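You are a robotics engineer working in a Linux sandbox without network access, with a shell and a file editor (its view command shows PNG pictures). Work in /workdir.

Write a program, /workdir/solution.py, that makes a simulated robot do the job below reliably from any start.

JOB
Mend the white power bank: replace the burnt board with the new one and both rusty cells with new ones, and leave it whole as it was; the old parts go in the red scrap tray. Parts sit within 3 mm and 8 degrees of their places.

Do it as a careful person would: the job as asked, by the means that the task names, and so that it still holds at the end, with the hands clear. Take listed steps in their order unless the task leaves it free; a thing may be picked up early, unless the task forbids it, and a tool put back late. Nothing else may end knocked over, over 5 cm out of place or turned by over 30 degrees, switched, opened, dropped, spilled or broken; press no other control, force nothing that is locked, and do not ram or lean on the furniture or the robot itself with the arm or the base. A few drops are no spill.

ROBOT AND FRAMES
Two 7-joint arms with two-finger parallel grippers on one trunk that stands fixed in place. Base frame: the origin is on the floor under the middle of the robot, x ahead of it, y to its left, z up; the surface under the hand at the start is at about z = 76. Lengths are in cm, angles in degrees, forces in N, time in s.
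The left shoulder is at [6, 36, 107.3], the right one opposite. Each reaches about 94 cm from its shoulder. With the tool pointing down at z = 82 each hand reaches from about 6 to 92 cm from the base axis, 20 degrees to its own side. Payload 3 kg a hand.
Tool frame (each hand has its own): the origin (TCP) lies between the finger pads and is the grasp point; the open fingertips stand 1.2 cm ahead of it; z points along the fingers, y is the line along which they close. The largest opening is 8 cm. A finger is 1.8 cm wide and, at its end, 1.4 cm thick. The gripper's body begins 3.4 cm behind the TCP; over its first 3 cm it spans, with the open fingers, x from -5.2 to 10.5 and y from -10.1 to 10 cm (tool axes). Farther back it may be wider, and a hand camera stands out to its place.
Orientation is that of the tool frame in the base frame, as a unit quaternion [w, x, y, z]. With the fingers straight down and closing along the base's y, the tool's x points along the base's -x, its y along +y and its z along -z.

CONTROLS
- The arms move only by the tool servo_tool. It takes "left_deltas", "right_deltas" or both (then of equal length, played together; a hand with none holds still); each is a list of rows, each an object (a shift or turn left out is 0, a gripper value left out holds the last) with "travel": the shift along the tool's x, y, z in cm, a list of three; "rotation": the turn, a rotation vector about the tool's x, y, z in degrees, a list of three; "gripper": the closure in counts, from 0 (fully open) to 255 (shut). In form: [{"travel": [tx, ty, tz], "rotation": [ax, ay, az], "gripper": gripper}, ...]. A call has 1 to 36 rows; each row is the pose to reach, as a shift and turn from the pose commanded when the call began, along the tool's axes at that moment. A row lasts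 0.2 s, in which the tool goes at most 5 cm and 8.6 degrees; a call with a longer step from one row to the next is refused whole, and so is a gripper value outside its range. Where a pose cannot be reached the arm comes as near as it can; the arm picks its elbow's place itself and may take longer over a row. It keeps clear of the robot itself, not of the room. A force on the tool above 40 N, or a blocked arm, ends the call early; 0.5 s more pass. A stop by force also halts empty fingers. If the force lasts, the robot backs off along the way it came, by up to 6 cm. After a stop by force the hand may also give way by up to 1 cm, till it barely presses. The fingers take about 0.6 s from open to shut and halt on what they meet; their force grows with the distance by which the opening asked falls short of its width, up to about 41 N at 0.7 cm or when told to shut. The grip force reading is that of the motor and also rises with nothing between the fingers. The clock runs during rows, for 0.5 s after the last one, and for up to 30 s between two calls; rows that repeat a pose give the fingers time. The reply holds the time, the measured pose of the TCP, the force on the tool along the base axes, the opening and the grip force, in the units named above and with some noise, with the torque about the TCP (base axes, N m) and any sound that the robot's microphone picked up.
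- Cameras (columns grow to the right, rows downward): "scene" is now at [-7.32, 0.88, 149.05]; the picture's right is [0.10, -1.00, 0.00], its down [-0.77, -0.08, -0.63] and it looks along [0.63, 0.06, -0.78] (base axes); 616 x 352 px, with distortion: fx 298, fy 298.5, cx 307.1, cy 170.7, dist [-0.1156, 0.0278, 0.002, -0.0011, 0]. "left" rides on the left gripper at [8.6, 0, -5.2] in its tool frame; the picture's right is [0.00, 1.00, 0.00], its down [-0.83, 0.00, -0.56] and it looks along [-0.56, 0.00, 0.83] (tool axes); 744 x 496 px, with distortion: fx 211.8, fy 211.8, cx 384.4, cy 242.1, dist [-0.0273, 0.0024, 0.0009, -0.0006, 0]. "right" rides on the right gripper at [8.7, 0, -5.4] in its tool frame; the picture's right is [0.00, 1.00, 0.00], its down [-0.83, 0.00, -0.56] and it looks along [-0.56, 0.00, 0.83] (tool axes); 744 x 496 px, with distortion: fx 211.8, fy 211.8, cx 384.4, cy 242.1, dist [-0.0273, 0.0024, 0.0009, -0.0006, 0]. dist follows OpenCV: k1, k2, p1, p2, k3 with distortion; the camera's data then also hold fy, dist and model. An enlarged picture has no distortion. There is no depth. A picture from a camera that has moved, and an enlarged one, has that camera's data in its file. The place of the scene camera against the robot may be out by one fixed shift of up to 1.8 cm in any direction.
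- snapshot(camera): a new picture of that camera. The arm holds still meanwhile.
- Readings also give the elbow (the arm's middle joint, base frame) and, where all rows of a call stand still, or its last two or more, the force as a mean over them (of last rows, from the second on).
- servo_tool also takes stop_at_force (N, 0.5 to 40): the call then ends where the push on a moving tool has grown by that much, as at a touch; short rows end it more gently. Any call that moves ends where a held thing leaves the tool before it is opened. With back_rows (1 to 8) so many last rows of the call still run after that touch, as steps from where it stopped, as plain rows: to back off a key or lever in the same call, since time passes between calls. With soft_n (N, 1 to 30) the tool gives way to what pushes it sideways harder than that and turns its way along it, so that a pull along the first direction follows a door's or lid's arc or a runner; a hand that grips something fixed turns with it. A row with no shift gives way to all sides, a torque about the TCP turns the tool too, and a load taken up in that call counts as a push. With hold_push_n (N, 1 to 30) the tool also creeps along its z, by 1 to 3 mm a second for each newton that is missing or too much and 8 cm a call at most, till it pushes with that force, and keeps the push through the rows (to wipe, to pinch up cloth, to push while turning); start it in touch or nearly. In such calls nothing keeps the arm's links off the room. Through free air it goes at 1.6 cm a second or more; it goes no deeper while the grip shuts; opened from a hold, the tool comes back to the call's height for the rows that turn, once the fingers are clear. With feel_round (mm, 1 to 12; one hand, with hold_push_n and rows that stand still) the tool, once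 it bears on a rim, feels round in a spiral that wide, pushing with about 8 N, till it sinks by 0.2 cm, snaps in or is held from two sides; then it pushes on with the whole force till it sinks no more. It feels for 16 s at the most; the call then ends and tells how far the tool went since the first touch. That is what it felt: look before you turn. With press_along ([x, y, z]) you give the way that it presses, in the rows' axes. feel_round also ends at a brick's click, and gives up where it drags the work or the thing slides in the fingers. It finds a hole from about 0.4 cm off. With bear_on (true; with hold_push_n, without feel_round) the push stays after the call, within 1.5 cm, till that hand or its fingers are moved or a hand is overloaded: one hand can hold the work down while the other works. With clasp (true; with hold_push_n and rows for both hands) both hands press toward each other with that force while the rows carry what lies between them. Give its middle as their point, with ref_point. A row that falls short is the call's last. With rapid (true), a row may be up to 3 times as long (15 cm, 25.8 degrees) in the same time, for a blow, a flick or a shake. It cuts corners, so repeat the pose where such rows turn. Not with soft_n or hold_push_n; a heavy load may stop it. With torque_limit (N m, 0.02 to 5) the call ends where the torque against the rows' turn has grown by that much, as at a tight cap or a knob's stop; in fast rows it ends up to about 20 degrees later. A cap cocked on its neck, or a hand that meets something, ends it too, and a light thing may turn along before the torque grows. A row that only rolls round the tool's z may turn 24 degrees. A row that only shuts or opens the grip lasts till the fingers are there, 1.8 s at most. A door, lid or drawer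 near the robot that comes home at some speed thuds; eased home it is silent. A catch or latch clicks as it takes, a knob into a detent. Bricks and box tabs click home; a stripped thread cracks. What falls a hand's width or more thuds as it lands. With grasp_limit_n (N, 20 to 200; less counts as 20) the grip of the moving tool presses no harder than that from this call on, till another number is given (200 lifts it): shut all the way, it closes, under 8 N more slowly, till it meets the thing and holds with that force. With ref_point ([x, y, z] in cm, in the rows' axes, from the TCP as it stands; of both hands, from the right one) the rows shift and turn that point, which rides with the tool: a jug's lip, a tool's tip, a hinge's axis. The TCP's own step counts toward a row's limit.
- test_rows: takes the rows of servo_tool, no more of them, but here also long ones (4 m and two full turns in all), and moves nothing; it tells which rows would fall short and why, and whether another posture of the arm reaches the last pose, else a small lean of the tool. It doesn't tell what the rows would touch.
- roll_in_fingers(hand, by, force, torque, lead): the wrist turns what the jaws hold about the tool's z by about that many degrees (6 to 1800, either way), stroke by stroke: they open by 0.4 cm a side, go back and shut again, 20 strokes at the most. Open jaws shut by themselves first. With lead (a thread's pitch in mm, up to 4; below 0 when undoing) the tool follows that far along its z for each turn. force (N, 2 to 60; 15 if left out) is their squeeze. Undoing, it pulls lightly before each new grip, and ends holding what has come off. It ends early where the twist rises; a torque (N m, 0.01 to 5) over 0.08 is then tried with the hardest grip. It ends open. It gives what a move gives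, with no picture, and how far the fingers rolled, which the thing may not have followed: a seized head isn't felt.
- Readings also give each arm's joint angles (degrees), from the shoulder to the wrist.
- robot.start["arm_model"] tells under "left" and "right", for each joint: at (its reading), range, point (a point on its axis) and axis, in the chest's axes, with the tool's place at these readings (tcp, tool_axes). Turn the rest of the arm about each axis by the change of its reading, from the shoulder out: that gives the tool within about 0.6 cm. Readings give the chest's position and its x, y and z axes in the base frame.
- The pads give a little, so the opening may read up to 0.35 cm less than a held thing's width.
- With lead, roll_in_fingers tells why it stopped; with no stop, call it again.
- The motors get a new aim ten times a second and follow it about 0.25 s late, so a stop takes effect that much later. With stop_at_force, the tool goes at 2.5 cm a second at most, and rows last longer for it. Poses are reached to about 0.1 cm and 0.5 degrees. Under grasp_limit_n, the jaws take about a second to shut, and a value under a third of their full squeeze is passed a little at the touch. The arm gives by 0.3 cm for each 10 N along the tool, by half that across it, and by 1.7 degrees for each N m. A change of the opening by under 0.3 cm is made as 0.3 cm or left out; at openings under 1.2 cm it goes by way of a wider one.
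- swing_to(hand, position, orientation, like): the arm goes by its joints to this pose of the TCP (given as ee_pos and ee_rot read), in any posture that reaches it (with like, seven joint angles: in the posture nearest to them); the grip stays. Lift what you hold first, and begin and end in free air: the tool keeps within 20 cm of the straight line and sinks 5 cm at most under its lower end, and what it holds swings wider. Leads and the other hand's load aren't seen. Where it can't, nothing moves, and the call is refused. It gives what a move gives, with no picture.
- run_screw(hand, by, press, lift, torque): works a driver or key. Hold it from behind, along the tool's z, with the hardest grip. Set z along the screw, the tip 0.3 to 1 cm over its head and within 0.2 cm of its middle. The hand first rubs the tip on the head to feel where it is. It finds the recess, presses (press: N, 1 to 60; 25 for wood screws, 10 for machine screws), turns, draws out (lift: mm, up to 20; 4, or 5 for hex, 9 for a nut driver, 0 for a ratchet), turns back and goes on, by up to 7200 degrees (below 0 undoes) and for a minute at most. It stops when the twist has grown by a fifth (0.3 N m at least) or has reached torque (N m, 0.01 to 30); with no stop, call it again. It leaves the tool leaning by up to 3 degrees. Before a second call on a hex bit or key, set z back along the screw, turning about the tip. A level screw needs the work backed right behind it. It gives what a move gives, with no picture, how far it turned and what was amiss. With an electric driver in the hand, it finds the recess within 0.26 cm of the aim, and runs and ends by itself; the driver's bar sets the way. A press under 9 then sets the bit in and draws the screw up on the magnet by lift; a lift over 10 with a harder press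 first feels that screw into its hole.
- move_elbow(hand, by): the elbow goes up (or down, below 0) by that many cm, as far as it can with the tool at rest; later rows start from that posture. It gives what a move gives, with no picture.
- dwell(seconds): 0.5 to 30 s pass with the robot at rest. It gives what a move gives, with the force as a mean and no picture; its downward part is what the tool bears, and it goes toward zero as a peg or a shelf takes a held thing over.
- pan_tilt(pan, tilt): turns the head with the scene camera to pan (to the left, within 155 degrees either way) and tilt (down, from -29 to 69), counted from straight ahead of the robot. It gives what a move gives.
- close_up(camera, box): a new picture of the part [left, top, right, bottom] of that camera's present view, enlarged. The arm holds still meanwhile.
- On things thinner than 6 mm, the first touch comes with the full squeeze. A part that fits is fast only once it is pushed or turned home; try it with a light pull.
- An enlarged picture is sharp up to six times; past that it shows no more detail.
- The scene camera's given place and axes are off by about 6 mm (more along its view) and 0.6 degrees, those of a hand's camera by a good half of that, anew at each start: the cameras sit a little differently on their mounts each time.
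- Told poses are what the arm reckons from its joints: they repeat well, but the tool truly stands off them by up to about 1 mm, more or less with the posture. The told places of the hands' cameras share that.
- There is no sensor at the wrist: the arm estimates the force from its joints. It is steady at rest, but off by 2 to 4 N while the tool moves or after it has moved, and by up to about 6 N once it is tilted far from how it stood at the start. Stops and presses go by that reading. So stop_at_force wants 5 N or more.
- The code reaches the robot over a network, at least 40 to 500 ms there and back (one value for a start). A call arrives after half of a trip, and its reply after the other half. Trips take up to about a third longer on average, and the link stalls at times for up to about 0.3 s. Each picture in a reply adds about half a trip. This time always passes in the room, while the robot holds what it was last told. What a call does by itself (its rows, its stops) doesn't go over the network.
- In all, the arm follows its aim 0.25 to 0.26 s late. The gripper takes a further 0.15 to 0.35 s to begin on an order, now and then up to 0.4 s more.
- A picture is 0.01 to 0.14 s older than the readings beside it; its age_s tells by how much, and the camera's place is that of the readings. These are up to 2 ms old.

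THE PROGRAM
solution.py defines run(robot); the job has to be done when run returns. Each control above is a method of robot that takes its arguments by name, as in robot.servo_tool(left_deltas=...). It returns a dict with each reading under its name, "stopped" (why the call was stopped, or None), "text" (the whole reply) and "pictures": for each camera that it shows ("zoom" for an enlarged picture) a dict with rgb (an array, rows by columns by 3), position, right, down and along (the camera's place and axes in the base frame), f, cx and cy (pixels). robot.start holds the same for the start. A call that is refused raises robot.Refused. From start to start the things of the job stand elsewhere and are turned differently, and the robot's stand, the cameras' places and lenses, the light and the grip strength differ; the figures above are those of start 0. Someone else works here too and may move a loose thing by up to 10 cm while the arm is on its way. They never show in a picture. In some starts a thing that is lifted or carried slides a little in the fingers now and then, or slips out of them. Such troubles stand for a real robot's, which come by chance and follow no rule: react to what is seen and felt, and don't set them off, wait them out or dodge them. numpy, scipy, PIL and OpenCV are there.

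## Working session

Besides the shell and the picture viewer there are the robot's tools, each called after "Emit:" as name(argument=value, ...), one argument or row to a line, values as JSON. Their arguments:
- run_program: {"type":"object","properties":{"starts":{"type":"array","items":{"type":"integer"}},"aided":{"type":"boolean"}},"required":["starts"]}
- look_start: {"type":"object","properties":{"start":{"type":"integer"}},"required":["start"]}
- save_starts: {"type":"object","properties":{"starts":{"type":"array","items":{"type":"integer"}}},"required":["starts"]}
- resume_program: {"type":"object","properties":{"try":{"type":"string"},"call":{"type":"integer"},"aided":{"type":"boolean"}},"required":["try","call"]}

Start 0 reads:
t: 0.0
left_ee_pos: [61.08, 33.01, 105.32]
left_ee_rot: [0.0, 0.0, 1.0, 0.0]
left_force: [0.0, 0.0, 0.0]
left_wrist_torque: [0.0, 0.0, 0.0]
left_gripper_width: 8.0
left_finger_force: 0.1
left_joint angles: [4.2, 1.7, -1.0, 119.2, 0.1, 59.1, 3.1]
left_elbow: [15.19, 35.53, 138.59]
right_ee_pos: [64.35, -19.42, 104.98]
right_ee_rot: [0.0, 0.0, 1.0, 0.0]
right_force: [0.0, 0.0, 0.0]
right_wrist_torque: [0.0, 0.0, 0.0]
right_gripper_width: 8.0
right_finger_force: 0.2
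right_joint angles: [11.4, 11.1, 4.7, 107.4, -1.0, 61.6, 16.6]
right_elbow: [19.68, -32.51, 136.71]
chest position: [-0.01, 0.01, 107.29]
chest axes: [[1.0, 0.0, 0.0], [0.0, 1.0, 0.0], [0.0, 0.0, 1.0]]
head pan, tilt: [5.6, 50.8]
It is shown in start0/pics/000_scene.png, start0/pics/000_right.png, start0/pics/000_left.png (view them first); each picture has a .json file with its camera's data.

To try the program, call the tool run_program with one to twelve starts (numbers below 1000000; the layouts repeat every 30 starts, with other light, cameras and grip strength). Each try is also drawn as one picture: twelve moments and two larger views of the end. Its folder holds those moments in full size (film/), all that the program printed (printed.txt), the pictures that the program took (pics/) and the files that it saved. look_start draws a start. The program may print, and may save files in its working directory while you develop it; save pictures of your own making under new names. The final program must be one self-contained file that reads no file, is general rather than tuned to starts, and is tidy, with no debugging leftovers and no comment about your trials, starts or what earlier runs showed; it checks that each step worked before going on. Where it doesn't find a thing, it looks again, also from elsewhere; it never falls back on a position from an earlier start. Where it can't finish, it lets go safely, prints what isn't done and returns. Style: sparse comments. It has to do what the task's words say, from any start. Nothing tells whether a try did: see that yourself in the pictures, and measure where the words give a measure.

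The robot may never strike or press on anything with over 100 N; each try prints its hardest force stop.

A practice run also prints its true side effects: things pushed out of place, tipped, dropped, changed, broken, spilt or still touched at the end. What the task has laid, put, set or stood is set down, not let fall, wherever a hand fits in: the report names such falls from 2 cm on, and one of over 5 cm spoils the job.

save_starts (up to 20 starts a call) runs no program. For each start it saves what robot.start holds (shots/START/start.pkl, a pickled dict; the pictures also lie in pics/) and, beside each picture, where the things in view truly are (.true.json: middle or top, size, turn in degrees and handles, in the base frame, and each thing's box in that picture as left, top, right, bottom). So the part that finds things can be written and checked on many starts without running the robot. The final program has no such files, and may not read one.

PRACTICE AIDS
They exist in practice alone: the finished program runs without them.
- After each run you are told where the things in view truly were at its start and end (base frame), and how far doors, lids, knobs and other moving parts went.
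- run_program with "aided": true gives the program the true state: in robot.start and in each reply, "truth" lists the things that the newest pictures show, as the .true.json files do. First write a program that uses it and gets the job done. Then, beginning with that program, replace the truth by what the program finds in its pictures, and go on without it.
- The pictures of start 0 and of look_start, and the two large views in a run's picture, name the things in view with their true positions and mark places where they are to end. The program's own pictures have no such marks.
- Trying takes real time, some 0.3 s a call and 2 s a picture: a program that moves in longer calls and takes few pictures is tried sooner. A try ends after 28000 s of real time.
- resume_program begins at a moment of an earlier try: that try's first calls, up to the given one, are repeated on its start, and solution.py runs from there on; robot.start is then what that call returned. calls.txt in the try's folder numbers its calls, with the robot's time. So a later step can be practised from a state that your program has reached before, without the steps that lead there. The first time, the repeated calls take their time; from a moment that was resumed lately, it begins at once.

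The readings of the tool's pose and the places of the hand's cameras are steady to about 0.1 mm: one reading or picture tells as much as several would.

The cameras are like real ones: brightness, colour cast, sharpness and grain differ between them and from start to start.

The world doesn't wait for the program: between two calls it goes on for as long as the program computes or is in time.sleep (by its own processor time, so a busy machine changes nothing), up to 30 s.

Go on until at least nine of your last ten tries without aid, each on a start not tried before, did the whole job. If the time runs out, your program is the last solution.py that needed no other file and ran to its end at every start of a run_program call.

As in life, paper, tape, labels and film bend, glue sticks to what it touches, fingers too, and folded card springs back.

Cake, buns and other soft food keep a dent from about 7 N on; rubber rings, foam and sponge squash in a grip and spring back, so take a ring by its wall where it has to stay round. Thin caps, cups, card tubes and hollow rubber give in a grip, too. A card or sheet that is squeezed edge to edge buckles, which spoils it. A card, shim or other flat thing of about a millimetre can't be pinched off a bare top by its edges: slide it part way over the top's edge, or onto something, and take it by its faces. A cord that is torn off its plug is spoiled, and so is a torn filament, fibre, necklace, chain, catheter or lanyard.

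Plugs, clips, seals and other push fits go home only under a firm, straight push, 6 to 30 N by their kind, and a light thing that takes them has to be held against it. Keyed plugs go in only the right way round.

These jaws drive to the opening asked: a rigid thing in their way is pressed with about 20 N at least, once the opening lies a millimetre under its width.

```bash
cd /workdir; ls -laR . | head -50; cat start0/pics/*.json; nproc; free -g; python3 -V; python3 -c "import cv2, scipy, numpy; print(cv2.__version__, scipy.__version__, numpy.__version__)"
```

```text
.:
total 16
drwxr-xr-x  4 agent agent 4096 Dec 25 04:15 .
drwxr-xr-x 22 root  root  4096 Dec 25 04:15 ..
drwxr-xr-x  2 agent agent 4096 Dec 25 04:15 pics
drwxr-xr-x  3 agent agent 4096 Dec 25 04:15 start0

./pics:
total 8
drwxr-xr-x 2 agent agent 4096 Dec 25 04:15 .
drwxr-xr-x 4 agent agent 4096 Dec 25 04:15 ..

./start0:
total 12
drwxr-xr-x 3 agent agent 4096 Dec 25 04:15 .
drwxr-xr-x 4 agent agent 4096 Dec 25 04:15 ..
drwxr-xr-x 2 agent agent 4096 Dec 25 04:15 pics

./start0/pics:
total 1300
drwxr-xr-x 2 agent agent   4096 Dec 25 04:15 .
drwxr-xr-x 3 agent agent   4096 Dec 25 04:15 ..
-rw-r--r-- 1 agent agent    270 Jan  1  1970 000_left.json
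-rw-r--r-- 1 agent agent 487598 Jan  1  1970 000_left.png
-rw-r--r-- 1 agent agent    269 Jan  1  1970 000_right.json
-rw-r--r-- 1 agent agent 511341 Jan  1  1970 000_right.png
-rw-r--r-- 1 agent agent    273 Jan  1  1970 000_scene.json
-rw-r--r-- 1 agent agent 303665 Jan  1  1970 000_scene.png
{"position": [52.58, 33.0, 110.59], "right": [0.0007, 1.0, 0.0001], "down": [0.8264, -0.0007, 0.563], "along": [0.563, -0.0004, -0.8264], "f": 211.8, "cx": 384.4, "cy": 242.1, "fy": 211.8, "dist": [-0.0273, 0.0024, 0.0009, -0.0006, 0], "model": "radial", "age_s": 0.028}{"position": [55.65, -19.53, 110.38], "right": [0.0006, 1.0, 0.0004], "down": [0.8267, -0.0008, 0.5626], "along": [0.5626, 0.0, -0.8267], "f": 211.8, "cx": 384.4, "cy": 242.1, "fy": 211.8, "dist": [-0.0273, 0.0024, 0.0009, -0.0006, 0], "model": "radial", "age_s": 0.04}{"position": [-7.32, 0.88, 149.05], "right": [0.0971, -0.9953, 0.0], "down": [-0.7716, -0.0752, -0.6316], "along": [0.6286, 0.0613, -0.7753], "f": 298.0, "cx": 307.1, "cy": 170.7, "fy": 298.5, "dist": [-0.1156, 0.0278, 0.002, -0.0011, 0], "model": "radial", "age_s": 0.036}2
               total        used        free      shared  buff/cache   available
Mem:               3           0           3           0           0           3
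Swap:              0           0           0
Python 3.13.15
4.12.0 1.16.1 2.3.5
```

View /workdir/start0/pics/000_scene.png

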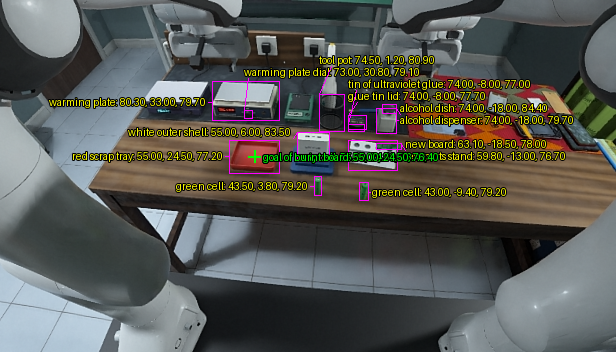

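View /workdir/start0/pics/000_right.png

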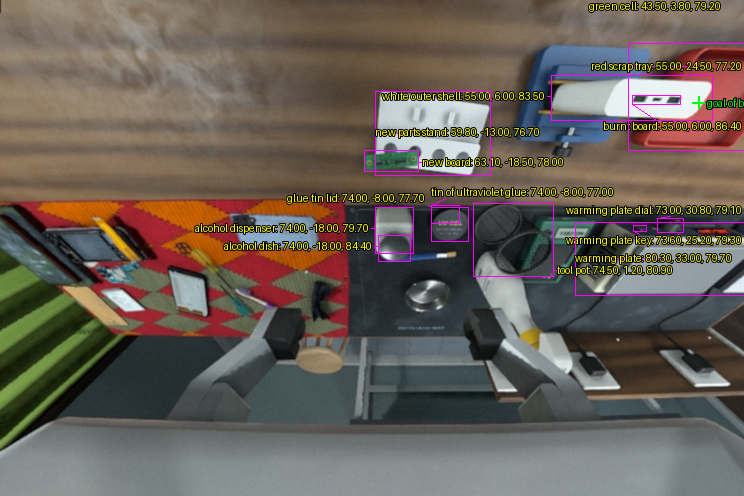

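View /workdir/start0/pics/000_left.png

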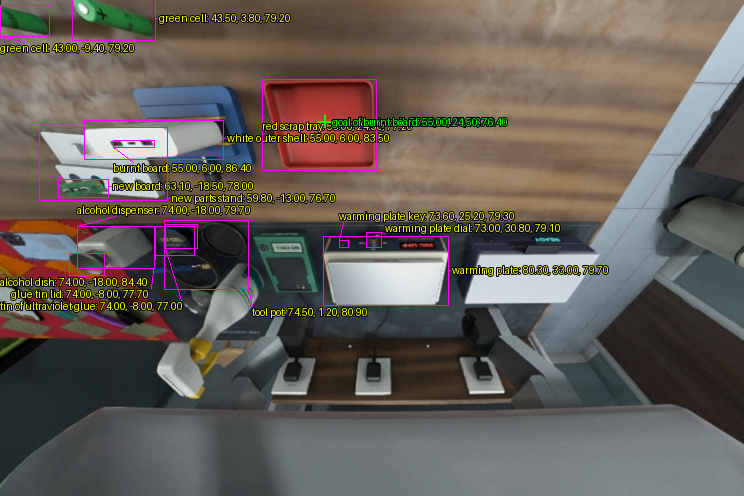

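Emit:
save_starts(
  starts=[0,1,2,3,4,5,6,7,8,9,10,11,12,13,14,15,16,17,18,19],
)

```text
shots/0: start.pkl, pics/000_scene.true.json, pics/000_right.true.json, pics/000_left.true.json
shots/1: start.pkl, pics/000_scene.true.json, pics/000_right.true.json, pics/000_left.true.json
shots/2: start.pkl, pics/000_scene.true.json, pics/000_right.true.json, pics/000_left.true.json
shots/3: start.pkl, pics/000_scene.true.json, pics/000_right.true.json, pics/000_left.true.json
shots/4: start.pkl, pics/000_scene.true.json, pics/000_right.true.json, pics/000_left.true.json
shots/5: start.pkl, pics/000_scene.true.json, pics/000_right.true.json, pics/000_left.true.json
shots/6: start.pkl, pics/000_scene.true.json, pics/000_right.true.json, pics/000_left.true.json
shots/7: start.pkl, pics/000_scene.true.json, pics/000_right.true.json, pics/000_left.true.json
shots/8: start.pkl, pics/000_scene.true.json, pics/000_right.true.json, pics/000_left.true.json
shots/9: start.pkl, pics/000_scene.true.json, pics/000_right.true.json, pics/000_left.true.json
shots/10: start.pkl, pics/000_scene.true.json, pics/000_right.true.json, pics/000_left.true.json
shots/11: start.pkl, pics/000_scene.true.json, pics/000_right.true.json, pics/000_left.true.json
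shots/12: start.pkl, pics/000_scene.true.json, pics/000_right.true.json, pics/000_left.true.json
shots/13: start.pkl, pics/000_scene.true.json, pics/000_right.true.json, pics/000_left.true.json
shots/14: start.pkl, pics/000_scene.true.json, pics/000_right.true.json, pics/000_left.true.json
shots/15: start.pkl, pics/000_scene.true.json, pics/000_right.true.json, pics/000_left.true.json
shots/16: start.pkl, pics/000_scene.true.json, pics/000_right.true.json, pics/000_left.true.json
shots/17: start.pkl, pics/000_scene.true.json, pics/000_right.true.json, pics/000_left.true.json
shots/18: start.pkl, pics/000_scene.true.json, pics/000_right.true.json, pics/000_left.true.json
shots/19: start.pkl, pics/000_scene.true.json, pics/000_right.true.json, pics/000_left.true.json
```

Emit:
look_start(
  start=1,
)

```text
t: 0.0
left_ee_pos: [51.64, 26.09, 104.26]
left_ee_rot: [0.0, 0.0, 1.0, 0.0]
left_force: [0.0, 0.0, 0.0]
left_wrist_torque: [0.0, 0.0, 0.0]
left_gripper_width: 8.01
left_finger_force: 0.0
left_joint angles: [6.4, -11.9, 5.7, 136.4, 1.5, 55.5, 11.2]
left_elbow: [7.39, 35.0, 139.89]
right_ee_pos: [58.29, -20.04, 101.67]
right_ee_rot: [0.0, -0.001, 1.0, 0.0]
right_force: [0.0, 0.0, 0.0]
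right_wrist_torque: [0.0, 0.0, 0.0]
right_gripper_width: 8.01
right_finger_force: 0.0
right_joint angles: [11.9, 3.2, 5.1, 123.0, -0.4, 53.8, 17.2]
right_elbow: [15.61, -33.19, 138.41]
chest position: [-0.0, 0.01, 107.29]
chest axes: [[1.0, 0.0004, 0.0], [-0.0004, 1.0, 0.0], [0.0, 0.0, 1.0]]
head pan, tilt: [5.3, 53.6]
pictures: runs/002_start1/pics/000_scene.png, runs/002_start1/pics/000_right.png, runs/002_start1/pics/000_left.png
```

```bash
cd /workdir; ls shots/0 shots/0/pics; for c in scene right left; do cat shots/0/pics/000_$c.true.json; echo; echo; done; python3 -c "
import pickle
s=pickle.load(open('shots/0/start.pkl','rb'))
for k,v in s.items():
    if k=='pictures':
        for c,p in v.items(): print(c,{a:(b.shape if hasattr(b,'shape') else b) for a,b in p.items()})
    else: print(k,repr(v))
"
```

```text
shots/0:
pics
start.pkl

shots/0/pics:
000_left.json
000_left.png
000_left.true.json
000_right.json
000_right.png
000_right.true.json
000_scene.json
000_scene.png
000_scene.true.json
{"time_s": 0.0, "things": [{"name": "green cell", "centre": [43.5, 3.8, 79.2], "size": [1.8, 1.8, 6.5], "yaw": 163.0, "tilt": 0, "foot_top_z": [76.0, 82.5], "box": [314, 176, 321, 195]}, {"name": "green cell", "centre": [43.0, -9.4, 79.2], "size": [1.8, 1.8, 6.5], "yaw": -148.0, "tilt": 0, "foot_top_z": [76.0, 82.5], "box": [359, 182, 368, 200]}, {"name": "new board", "centre": [63.1, -18.5, 78.0], "size": [8.0, 2.2, 1.2], "yaw": 95.0, "tilt": 0, "foot_top_z": [77.4, 78.6], "box": [376, 143, 401, 149]}, {"name": "white outer shell", "centre": [55.0, 6.0, 83.5], "size": [9.4, 2.9, 7.7], "yaw": -90.0, "tilt": 0, "foot_top_z": [79.6, 87.3], "box": [297, 132, 329, 160]}, {"name": "burnt board", "centre": [55.0, 6.0, 86.4], "size": [8.0, 2.2, 1.2], "yaw": -90.0, "tilt": 0, "foot_top_z":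 [85.8, 87.0]}, {"name": "scrap", "top": [55.0, 24.5, 76.4], "size": [13.4, 10.4], "yaw": -90.0}, {"name": "alcohol dish", "centre": [74.0, -18.0, 84.4], "moves": "slides", "axis": [0.0, 0.0, -1.0], "now": -0.0, "shut_open": [0.0, 0.7], "box": [382, 104, 396, 113]}, {"name": "alcohol dispenser", "centre": [74.0, -18.0, 79.7], "size": [5.8, 5.8, 7.4], "yaw": 90.0, "tilt": 0, "foot_top_z": [76.0, 83.4], "box": [376, 108, 396, 133]}, {"name": "warming plate dial", "centre": [73.0, 30.8, 79.1], "handles": [[72.8, 30.8, 79.1]], "moves": "turns", "axis": [1.0, 0.0, 0.0], "pivot": [73.7, 30.8, 79.1], "now": -90.0, "shut_open": [-90.0, 90.0], "box": [244, 110, 252, 118]}, {"name": "new parts stand", "centre": [59.8, -13.0, 76.7], "size": [15.0, 9.2, 1.4], "yaw": -96.0, "tilt": 0, "foot_top_z": [76.0, 77.4], "box": [348, 140, 397, 170]}, {"name": "warming plate key", "centre": [73.6, 25.2, 79.3], "handles": [[73.4, 25.2, 79.3]], "moves": "slides", "axis": [1.0, 0.0, 0.0], "now": -0.0, "shut_open": [0.0, 0.2]}, {"name": "red scrap tray", "centre": [55.0, 24.5, 77.2], "size": [14.0, 11.0, 2.5], "yaw": -90.0, "tilt": 0, "foot_top_z": [76.0, 78.5], "box": [229, 140, 279, 173]}, {"name": "glue tin lid", "centre": [74.0, -8.0, 77.7], "size": [6.3, 6.3, 0.8], "yaw": 90.0, "tilt": 0, "foot_top_z": [77.4, 78.1], "box": [348, 115, 366, 129]}, {"name": "tin of ultraviolet glue", "centre": [74.0, -8.0, 77.0], "size": [6.0, 6.0, 2.0], "yaw": 90.0, "tilt": 0, "foot_top_z": [76.0, 78.0], "box": [348, 124, 364, 131]}, {"name": "warming plate", "centre": [80.3, 33.0, 79.7], "size": [22.0, 13.0, 7.4], "yaw": -90.0, "tilt": 0, "foot_top_z": [76.0, 83.4], "box": [212, 81, 279, 120]}, {"name": "tool pot", "centre": [74.5, 1.2, 80.9], "size": [8.0, 8.0, 9.8], "yaw": 90.0, "tilt": 0, "foot_top_z": [76.0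, 85.8], "box": [319, 94, 344, 131]}]}

{"time_s": 0.0, "things": [{"name": "green cell", "centre": [43.5, 3.8, 79.2], "size": [1.8, 1.8, 6.5], "yaw": 163.0, "tilt": 0, "foot_top_z": [76.0, 82.5], "box": [589, -20, 606, -13]}, {"name": "green cell", "centre": [43.0, -9.4, 79.2], "size": [1.8, 1.8, 6.5], "yaw": -148.0, "tilt": 0, "foot_top_z": [76.0, 82.5]}, {"name": "new board", "centre": [63.1, -18.5, 78.0], "size": [8.0, 2.2, 1.2], "yaw": 95.0, "tilt": 0, "foot_top_z": [77.4, 78.6], "box": [364, 150, 418, 171]}, {"name": "white outer shell", "centre": [55.0, 6.0, 83.5], "size": [9.4, 2.9, 7.7], "yaw": -90.0, "tilt": 0, "foot_top_z": [79.6, 87.3], "box": [551, 75, 712, 120]}, {"name": "burnt board", "centre": [55.0, 6.0, 86.4], "size": [8.0, 2.2, 1.2], "yaw": -90.0, "tilt": 0, "foot_top_z": [85.8, 87.0], "box": [632, 95, 680, 104]}, {"name": "scrap", "top": [55.0, 24.5, 76.4], "size": [13.4, 10.4], "yaw": -90.0}, {"name": "alcohol dish", "centre": [74.0, -18.0, 84.4], "moves": "slides", "axis": [0.0, 0.0, -1.0], "now": -0.0, "shut_open": [0.0, 0.7], "box": [378, 235, 410, 261]}, {"name": "alcohol dispenser", "centre": [74.0, -18.0, 79.7], "size": [5.8, 5.8, 7.4], "yaw": 90.0, "tilt": 0, "foot_top_z": [76.0, 83.4], "box": [375, 207, 413, 253]}, {"name": "warming plate dial", "centre": [73.0, 30.8, 79.1], "handles": [[72.8, 30.8, 79.1]], "moves": "turns", "axis": [1.0, 0.0, 0.0], "pivot": [73.7, 30.8, 79.1], "now": -90.0, "shut_open": [-90.0, 90.0], "box": [657, 218, 683, 232]}, {"name": "new parts stand", "centre": [59.8, -13.0, 76.7], "size": [15.0, 9.2, 1.4], "yaw": -96.0, "tilt": 0, "foot_top_z": [76.0, 77.4], "box": [375, 91, 490, 175]}, {"name": "warming plate key", "centre": [73.6, 25.2, 79.3], "handles": [[73.4, 25.2, 79.3]], "moves": "slides", "axis": [1.0, 0.0,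 0.0], "now": -0.0, "shut_open": [0.0, 0.2], "box": [633, 225, 646, 231]}, {"name": "red scrap tray", "centre": [55.0, 24.5, 77.2], "size": [14.0, 11.0, 2.5], "yaw": -90.0, "tilt": 0, "foot_top_z": [76.0, 78.5], "box": [628, 43, 769, 150]}, {"name": "glue tin lid", "centre": [74.0, -8.0, 77.7], "size": [6.3, 6.3, 0.8], "yaw": 90.0, "tilt": 0, "foot_top_z": [77.4, 78.1], "box": [431, 207, 468, 241]}, {"name": "tin of ultraviolet glue", "centre": [74.0, -8.0, 77.0], "size": [6.0, 6.0, 2.0], "yaw": 90.0, "tilt": 0, "foot_top_z": [76.0, 78.0], "box": [431, 205, 459, 223]}, {"name": "warming plate", "centre": [80.3, 33.0, 79.7], "size": [22.0, 13.0, 7.4], "yaw": -90.0, "tilt": 0, "foot_top_z": [76.0, 83.4], "box": [575, 222, 756, 295]}, {"name": "tool pot", "centre": [74.5, 1.2, 80.9], "size": [8.0, 8.0, 9.8], "yaw": 90.0, "tilt": 0, "foot_top_z": [76.0, 85.8], "box": [473, 203, 553, 276]}]}

{"time_s": 0.0, "things": [{"name": "green cell", "centre": [43.5, 3.8, 79.2], "size": [1.8, 1.8, 6.5], "yaw": 163.0, "tilt": 0, "foot_top_z": [76.0, 82.5], "box": [72, -8, 155, 40]}, {"name": "green cell", "centre": [43.0, -9.4, 79.2], "size": [1.8, 1.8, 6.5], "yaw": -148.0, "tilt": 0, "foot_top_z": [76.0, 82.5], "box": [0, 5, 49, 36]}, {"name": "new board", "centre": [63.1, -18.5, 78.0], "size": [8.0, 2.2, 1.2], "yaw": 95.0, "tilt": 0, "foot_top_z": [77.4, 78.6], "box": [58, 179, 108, 197]}, {"name": "white outer shell", "centre": [55.0, 6.0, 83.5], "size": [9.4, 2.9, 7.7], "yaw": -90.0, "tilt": 0, "foot_top_z": [79.6, 87.3], "box": [84, 120, 223, 159]}, {"name": "burnt board", "centre": [55.0, 6.0, 86.4], "size": [8.0, 2.2, 1.2], "yaw": -90.0, "tilt": 0, "foot_top_z": [85.8, 87.0], "box": [113, 140, 154, 147]}, {"name": "scrap", "top": [55.0, 24.5, 76.4], "size": [13.4, 10.4], "yaw":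 -90.0}, {"name": "alcohol dish", "centre": [74.0, -18.0, 84.4], "moves": "slides", "axis": [0.0, 0.0, -1.0], "now": -0.0, "shut_open": [0.0, 0.7], "box": [69, 253, 104, 275]}, {"name": "alcohol dispenser", "centre": [74.0, -18.0, 79.7], "size": [5.8, 5.8, 7.4], "yaw": 90.0, "tilt": 0, "foot_top_z": [76.0, 83.4], "box": [77, 226, 154, 268]}, {"name": "warming plate dial", "centre": [73.0, 30.8, 79.1], "handles": [[72.8, 30.8, 79.1]], "moves": "turns", "axis": [1.0, 0.0, 0.0], "pivot": [73.7, 30.8, 79.1], "now": -90.0, "shut_open": [-90.0, 90.0], "box": [366, 232, 381, 247]}, {"name": "new parts stand", "centre": [59.8, -13.0, 76.7], "size": [15.0, 9.2, 1.4], "yaw": -96.0, "tilt": 0, "foot_top_z": [76.0, 77.4], "box": [39, 127, 167, 200]}, {"name": "warming plate key", "centre": [73.6, 25.2, 79.3], "handles": [[73.4, 25.2, 79.3]], "moves": "slides", "axis": [1.0, 0.0, 0.0], "now": -0.0, "shut_open": [0.0, 0.2], "box": [339, 240, 348, 247]}, {"name": "red scrap tray", "centre": [55.0, 24.5, 77.2], "size": [14.0, 11.0, 2.5], "yaw": -90.0, "tilt": 0, "foot_top_z": [76.0, 78.5], "box": [262, 79, 376, 170]}, {"name": "glue tin lid", "centre": [74.0, -8.0, 77.7], "size": [6.3, 6.3, 0.8], "yaw": 90.0, "tilt": 0, "foot_top_z": [77.4, 78.1], "box": [155, 226, 194, 255]}, {"name": "tin of ultraviolet glue", "centre": [74.0, -8.0, 77.0], "size": [6.0, 6.0, 2.0], "yaw": 90.0, "tilt": 0, "foot_top_z": [76.0, 78.0], "box": [165, 224, 197, 248]}, {"name": "warming plate", "centre": [80.3, 33.0, 79.7], "size": [22.0, 13.0, 7.4], "yaw": -90.0, "tilt": 0, "foot_top_z": [76.0, 83.4], "box": [323, 236, 448, 305]}, {"name": "tool pot", "centre": [74.5, 1.2, 80.9], "size": [8.0, 8.0, 9.8], "yaw": 90.0, "tilt": 0, "foot_top_z": [76.0, 85.8], "box": [164, 220, 248, 289]}]}

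stopped None
text 't: 0.0\nleft_ee_pos: [61.08, 33.01, 105.32]\nleft_ee_rot: [0.0, 0.0, 1.0, 0.0]\nleft_force: [0.0, 0.0, 0.0]\nleft_wrist_torque: [0.0, 0.0, 0.0]\nleft_gripper_width: 8.0\nleft_finger_force: 0.1\nleft_joint angles: [4.2, 1.7, -1.0, 119.2, 0.1, 59.1, 3.1]\nleft_elbow: [15.19, 35.53, 138.59]\nright_ee_pos: [64.35, -19.42, 104.98]\nright_ee_rot: [0.0, 0.0, 1.0, 0.0]\nright_force: [0.0, 0.0, 0.0]\nright_wrist_torque: [0.0, 0.0, 0.0]\nright_gripper_width: 8.0\nright_finger_force: 0.2\nright_joint angles: [11.4, 11.1, 4.7, 107.4, -1.0, 61.6, 16.6]\nright_elbow: [19.68, -32.51, 136.71]\nchest position: [-0.01, 0.01, 107.29]\nchest axes: [[1.0, 0.0, 0.0], [0.0, 1.0, 0.0], [0.0, 0.0, 1.0]]\nhead pan, tilt: [5.6, 50.8]'
t 0.0
left_ee_pos [61.08, 33.01, 105.32]
left_ee_rot [0.0, 0.0, 1.0, 0.0]
left_force [0.0, 0.0, 0.0]
left_wrist_torque [0.0, 0.0, 0.0]
left_gripper_width 8.0
left_finger_force 0.1
left_joint angles [4.2, 1.7, -1.0, 119.2, 0.1, 59.1, 3.1]
left_elbow [15.19, 35.53, 138.59]
right_ee_pos [64.35, -19.42, 104.98]
right_ee_rot [0.0, 0.0, 1.0, 0.0]
right_force [0.0, 0.0, 0.0]
right_wrist_torque [0.0, 0.0, 0.0]
right_gripper_width 8.0
right_finger_force 0.2
right_joint angles [11.4, 11.1, 4.7, 107.4, -1.0, 61.6, 16.6]
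right_elbow [19.68, -32.51, 136.71]
chest position [-0.01, 0.01, 107.29]
chest axes [[1.0, 0.0, 0.0], [0.0, 1.0, 0.0], [0.0, 0.0, 1.0]]
head pan, tilt [5.6, 50.8]
scene {'position': (3,), 'right': (3,), 'down': (3,), 'along': (3,), 'f': 298.0, 'cx': 307.1, 'cy': 170.7, 'fy': 298.5, 'dist': (5,), 'model': 'radial', 'age_s': 0.036, 'rgb': (352, 616, 3)}
right {'position': (3,), 'right': (3,), 'down': (3,), 'along': (3,), 'f': 211.8, 'cx': 384.4, 'cy': 242.1, 'fy': 211.8, 'dist': (5,), 'model': 'radial', 'age_s': 0.04, 'rgb': (496, 744, 3)}
left {'position': (3,), 'right': (3,), 'down': (3,), 'along': (3,), 'f': 211.8, 'cx': 384.4, 'cy': 242.1, 'fy': 211.8, 'dist': (5,), 'model': 'radial', 'age_s': 0.028, 'rgb': (496, 744, 3)}
arm_model {'left': {'at': [4.15, 1.68, -1.04, 119.22, 0.06, 59.09, 3.07], 'range': [[-164.0, 164.0], [-99.0, 99.0], [-164.0, 164.0], [6.0, 174.0], [-164.0, 164.0], [-33.0, 179.0], [-209.0, 119.0]], 'point': [[6.0, 36.0, 0.0], [6.0, 36.0, 0.0], [6.92, 35.93, 31.59], [15.16, 35.48, 31.34], [52.29, 33.47, 18.7], [52.29, 33.47, 18.7], [61.08, 32.99, 8.01]], 'axis': [[0.0, 0.0, -1.0], [0.0724, 0.9974, 0.0], [-0.0292, 0.0021, -0.9996], [0.0544, 0.9985, 0.0005], [-0.8568, 0.0464, 0.5135], [0.0539, 0.9986, -0.0003], [-0.0001, 0.0003, 1.0]], 'slides': [False, False, False, False, False, False, False], 'tcp': [61.08, 32.99, -1.99], 'tool_axes': [[-1.0, 0.0003, -0.0001], [0.0003, 1.0, -0.0003], [0.0001, -0.0003, -1.0]]}, 'right': {'at': [11.41, 11.1, 4.74, 107.4, -1.03, 61.56, 16.55], 'range': [[-164.0, 164.0], [-99.0, 99.0], [-164.0, 164.0], [6.0, 174.0], [-164.0, 164.0], [-33.0, 179.0], [-209.0, 119.0]], 'point': [[6.0, -36.0, 0.0], [6.0, -36.0, 0.0], [11.97, -34.8, 31.01], [19.74, -32.53, 29.43], [55.91, -21.94, 18.38], [55.91, -21.94, 18.38], [64.34, -19.43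, 7.67]], 'axis': [[0.0, 0.0, 1.0], [-0.1978, 0.9802, 0.0], [0.1888, 0.0381, 0.9813], [-0.2766, 0.9609, 0.0159], [0.8427, 0.2505, -0.4765], [-0.2849, 0.9586, 0.0], [-0.0004, -0.0001, -1.0]], 'slides': [False, False, False, False, False, False, False], 'tcp': [64.34, -19.43, -2.33], 'tool_axes': [[-1.0, 0.0, 0.0004], [0.0, 1.0, -0.0001], [-0.0004, -0.0001, -1.0]]}}
```

View /workdir/runs/002_start1/pics/000_scene.png

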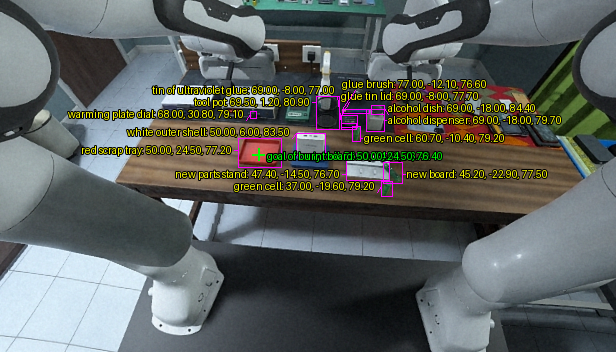

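Emit:
save_starts(
  starts=[20,21,22,23,24,25,26,27,28,29],
)

```text
shots/20: start.pkl, pics/000_scene.true.json, pics/000_right.true.json, pics/000_left.true.json
shots/21: start.pkl, pics/000_scene.true.json, pics/000_right.true.json, pics/000_left.true.json
shots/22: start.pkl, pics/000_scene.true.json, pics/000_right.true.json, pics/000_left.true.json
shots/23: start.pkl, pics/000_scene.true.json, pics/000_right.true.json, pics/000_left.true.json
shots/24: start.pkl, pics/000_scene.true.json, pics/000_right.true.json, pics/000_left.true.json
shots/25: start.pkl, pics/000_scene.true.json, pics/000_right.true.json, pics/000_left.true.json
shots/26: start.pkl, pics/000_scene.true.json, pics/000_right.true.json, pics/000_left.true.json
shots/27: start.pkl, pics/000_scene.true.json, pics/000_right.true.json, pics/000_left.true.json
shots/28: start.pkl, pics/000_scene.true.json, pics/000_right.true.json, pics/000_left.true.json
shots/29: start.pkl, pics/000_scene.true.json, pics/000_right.true.json, pics/000_left.true.json
```

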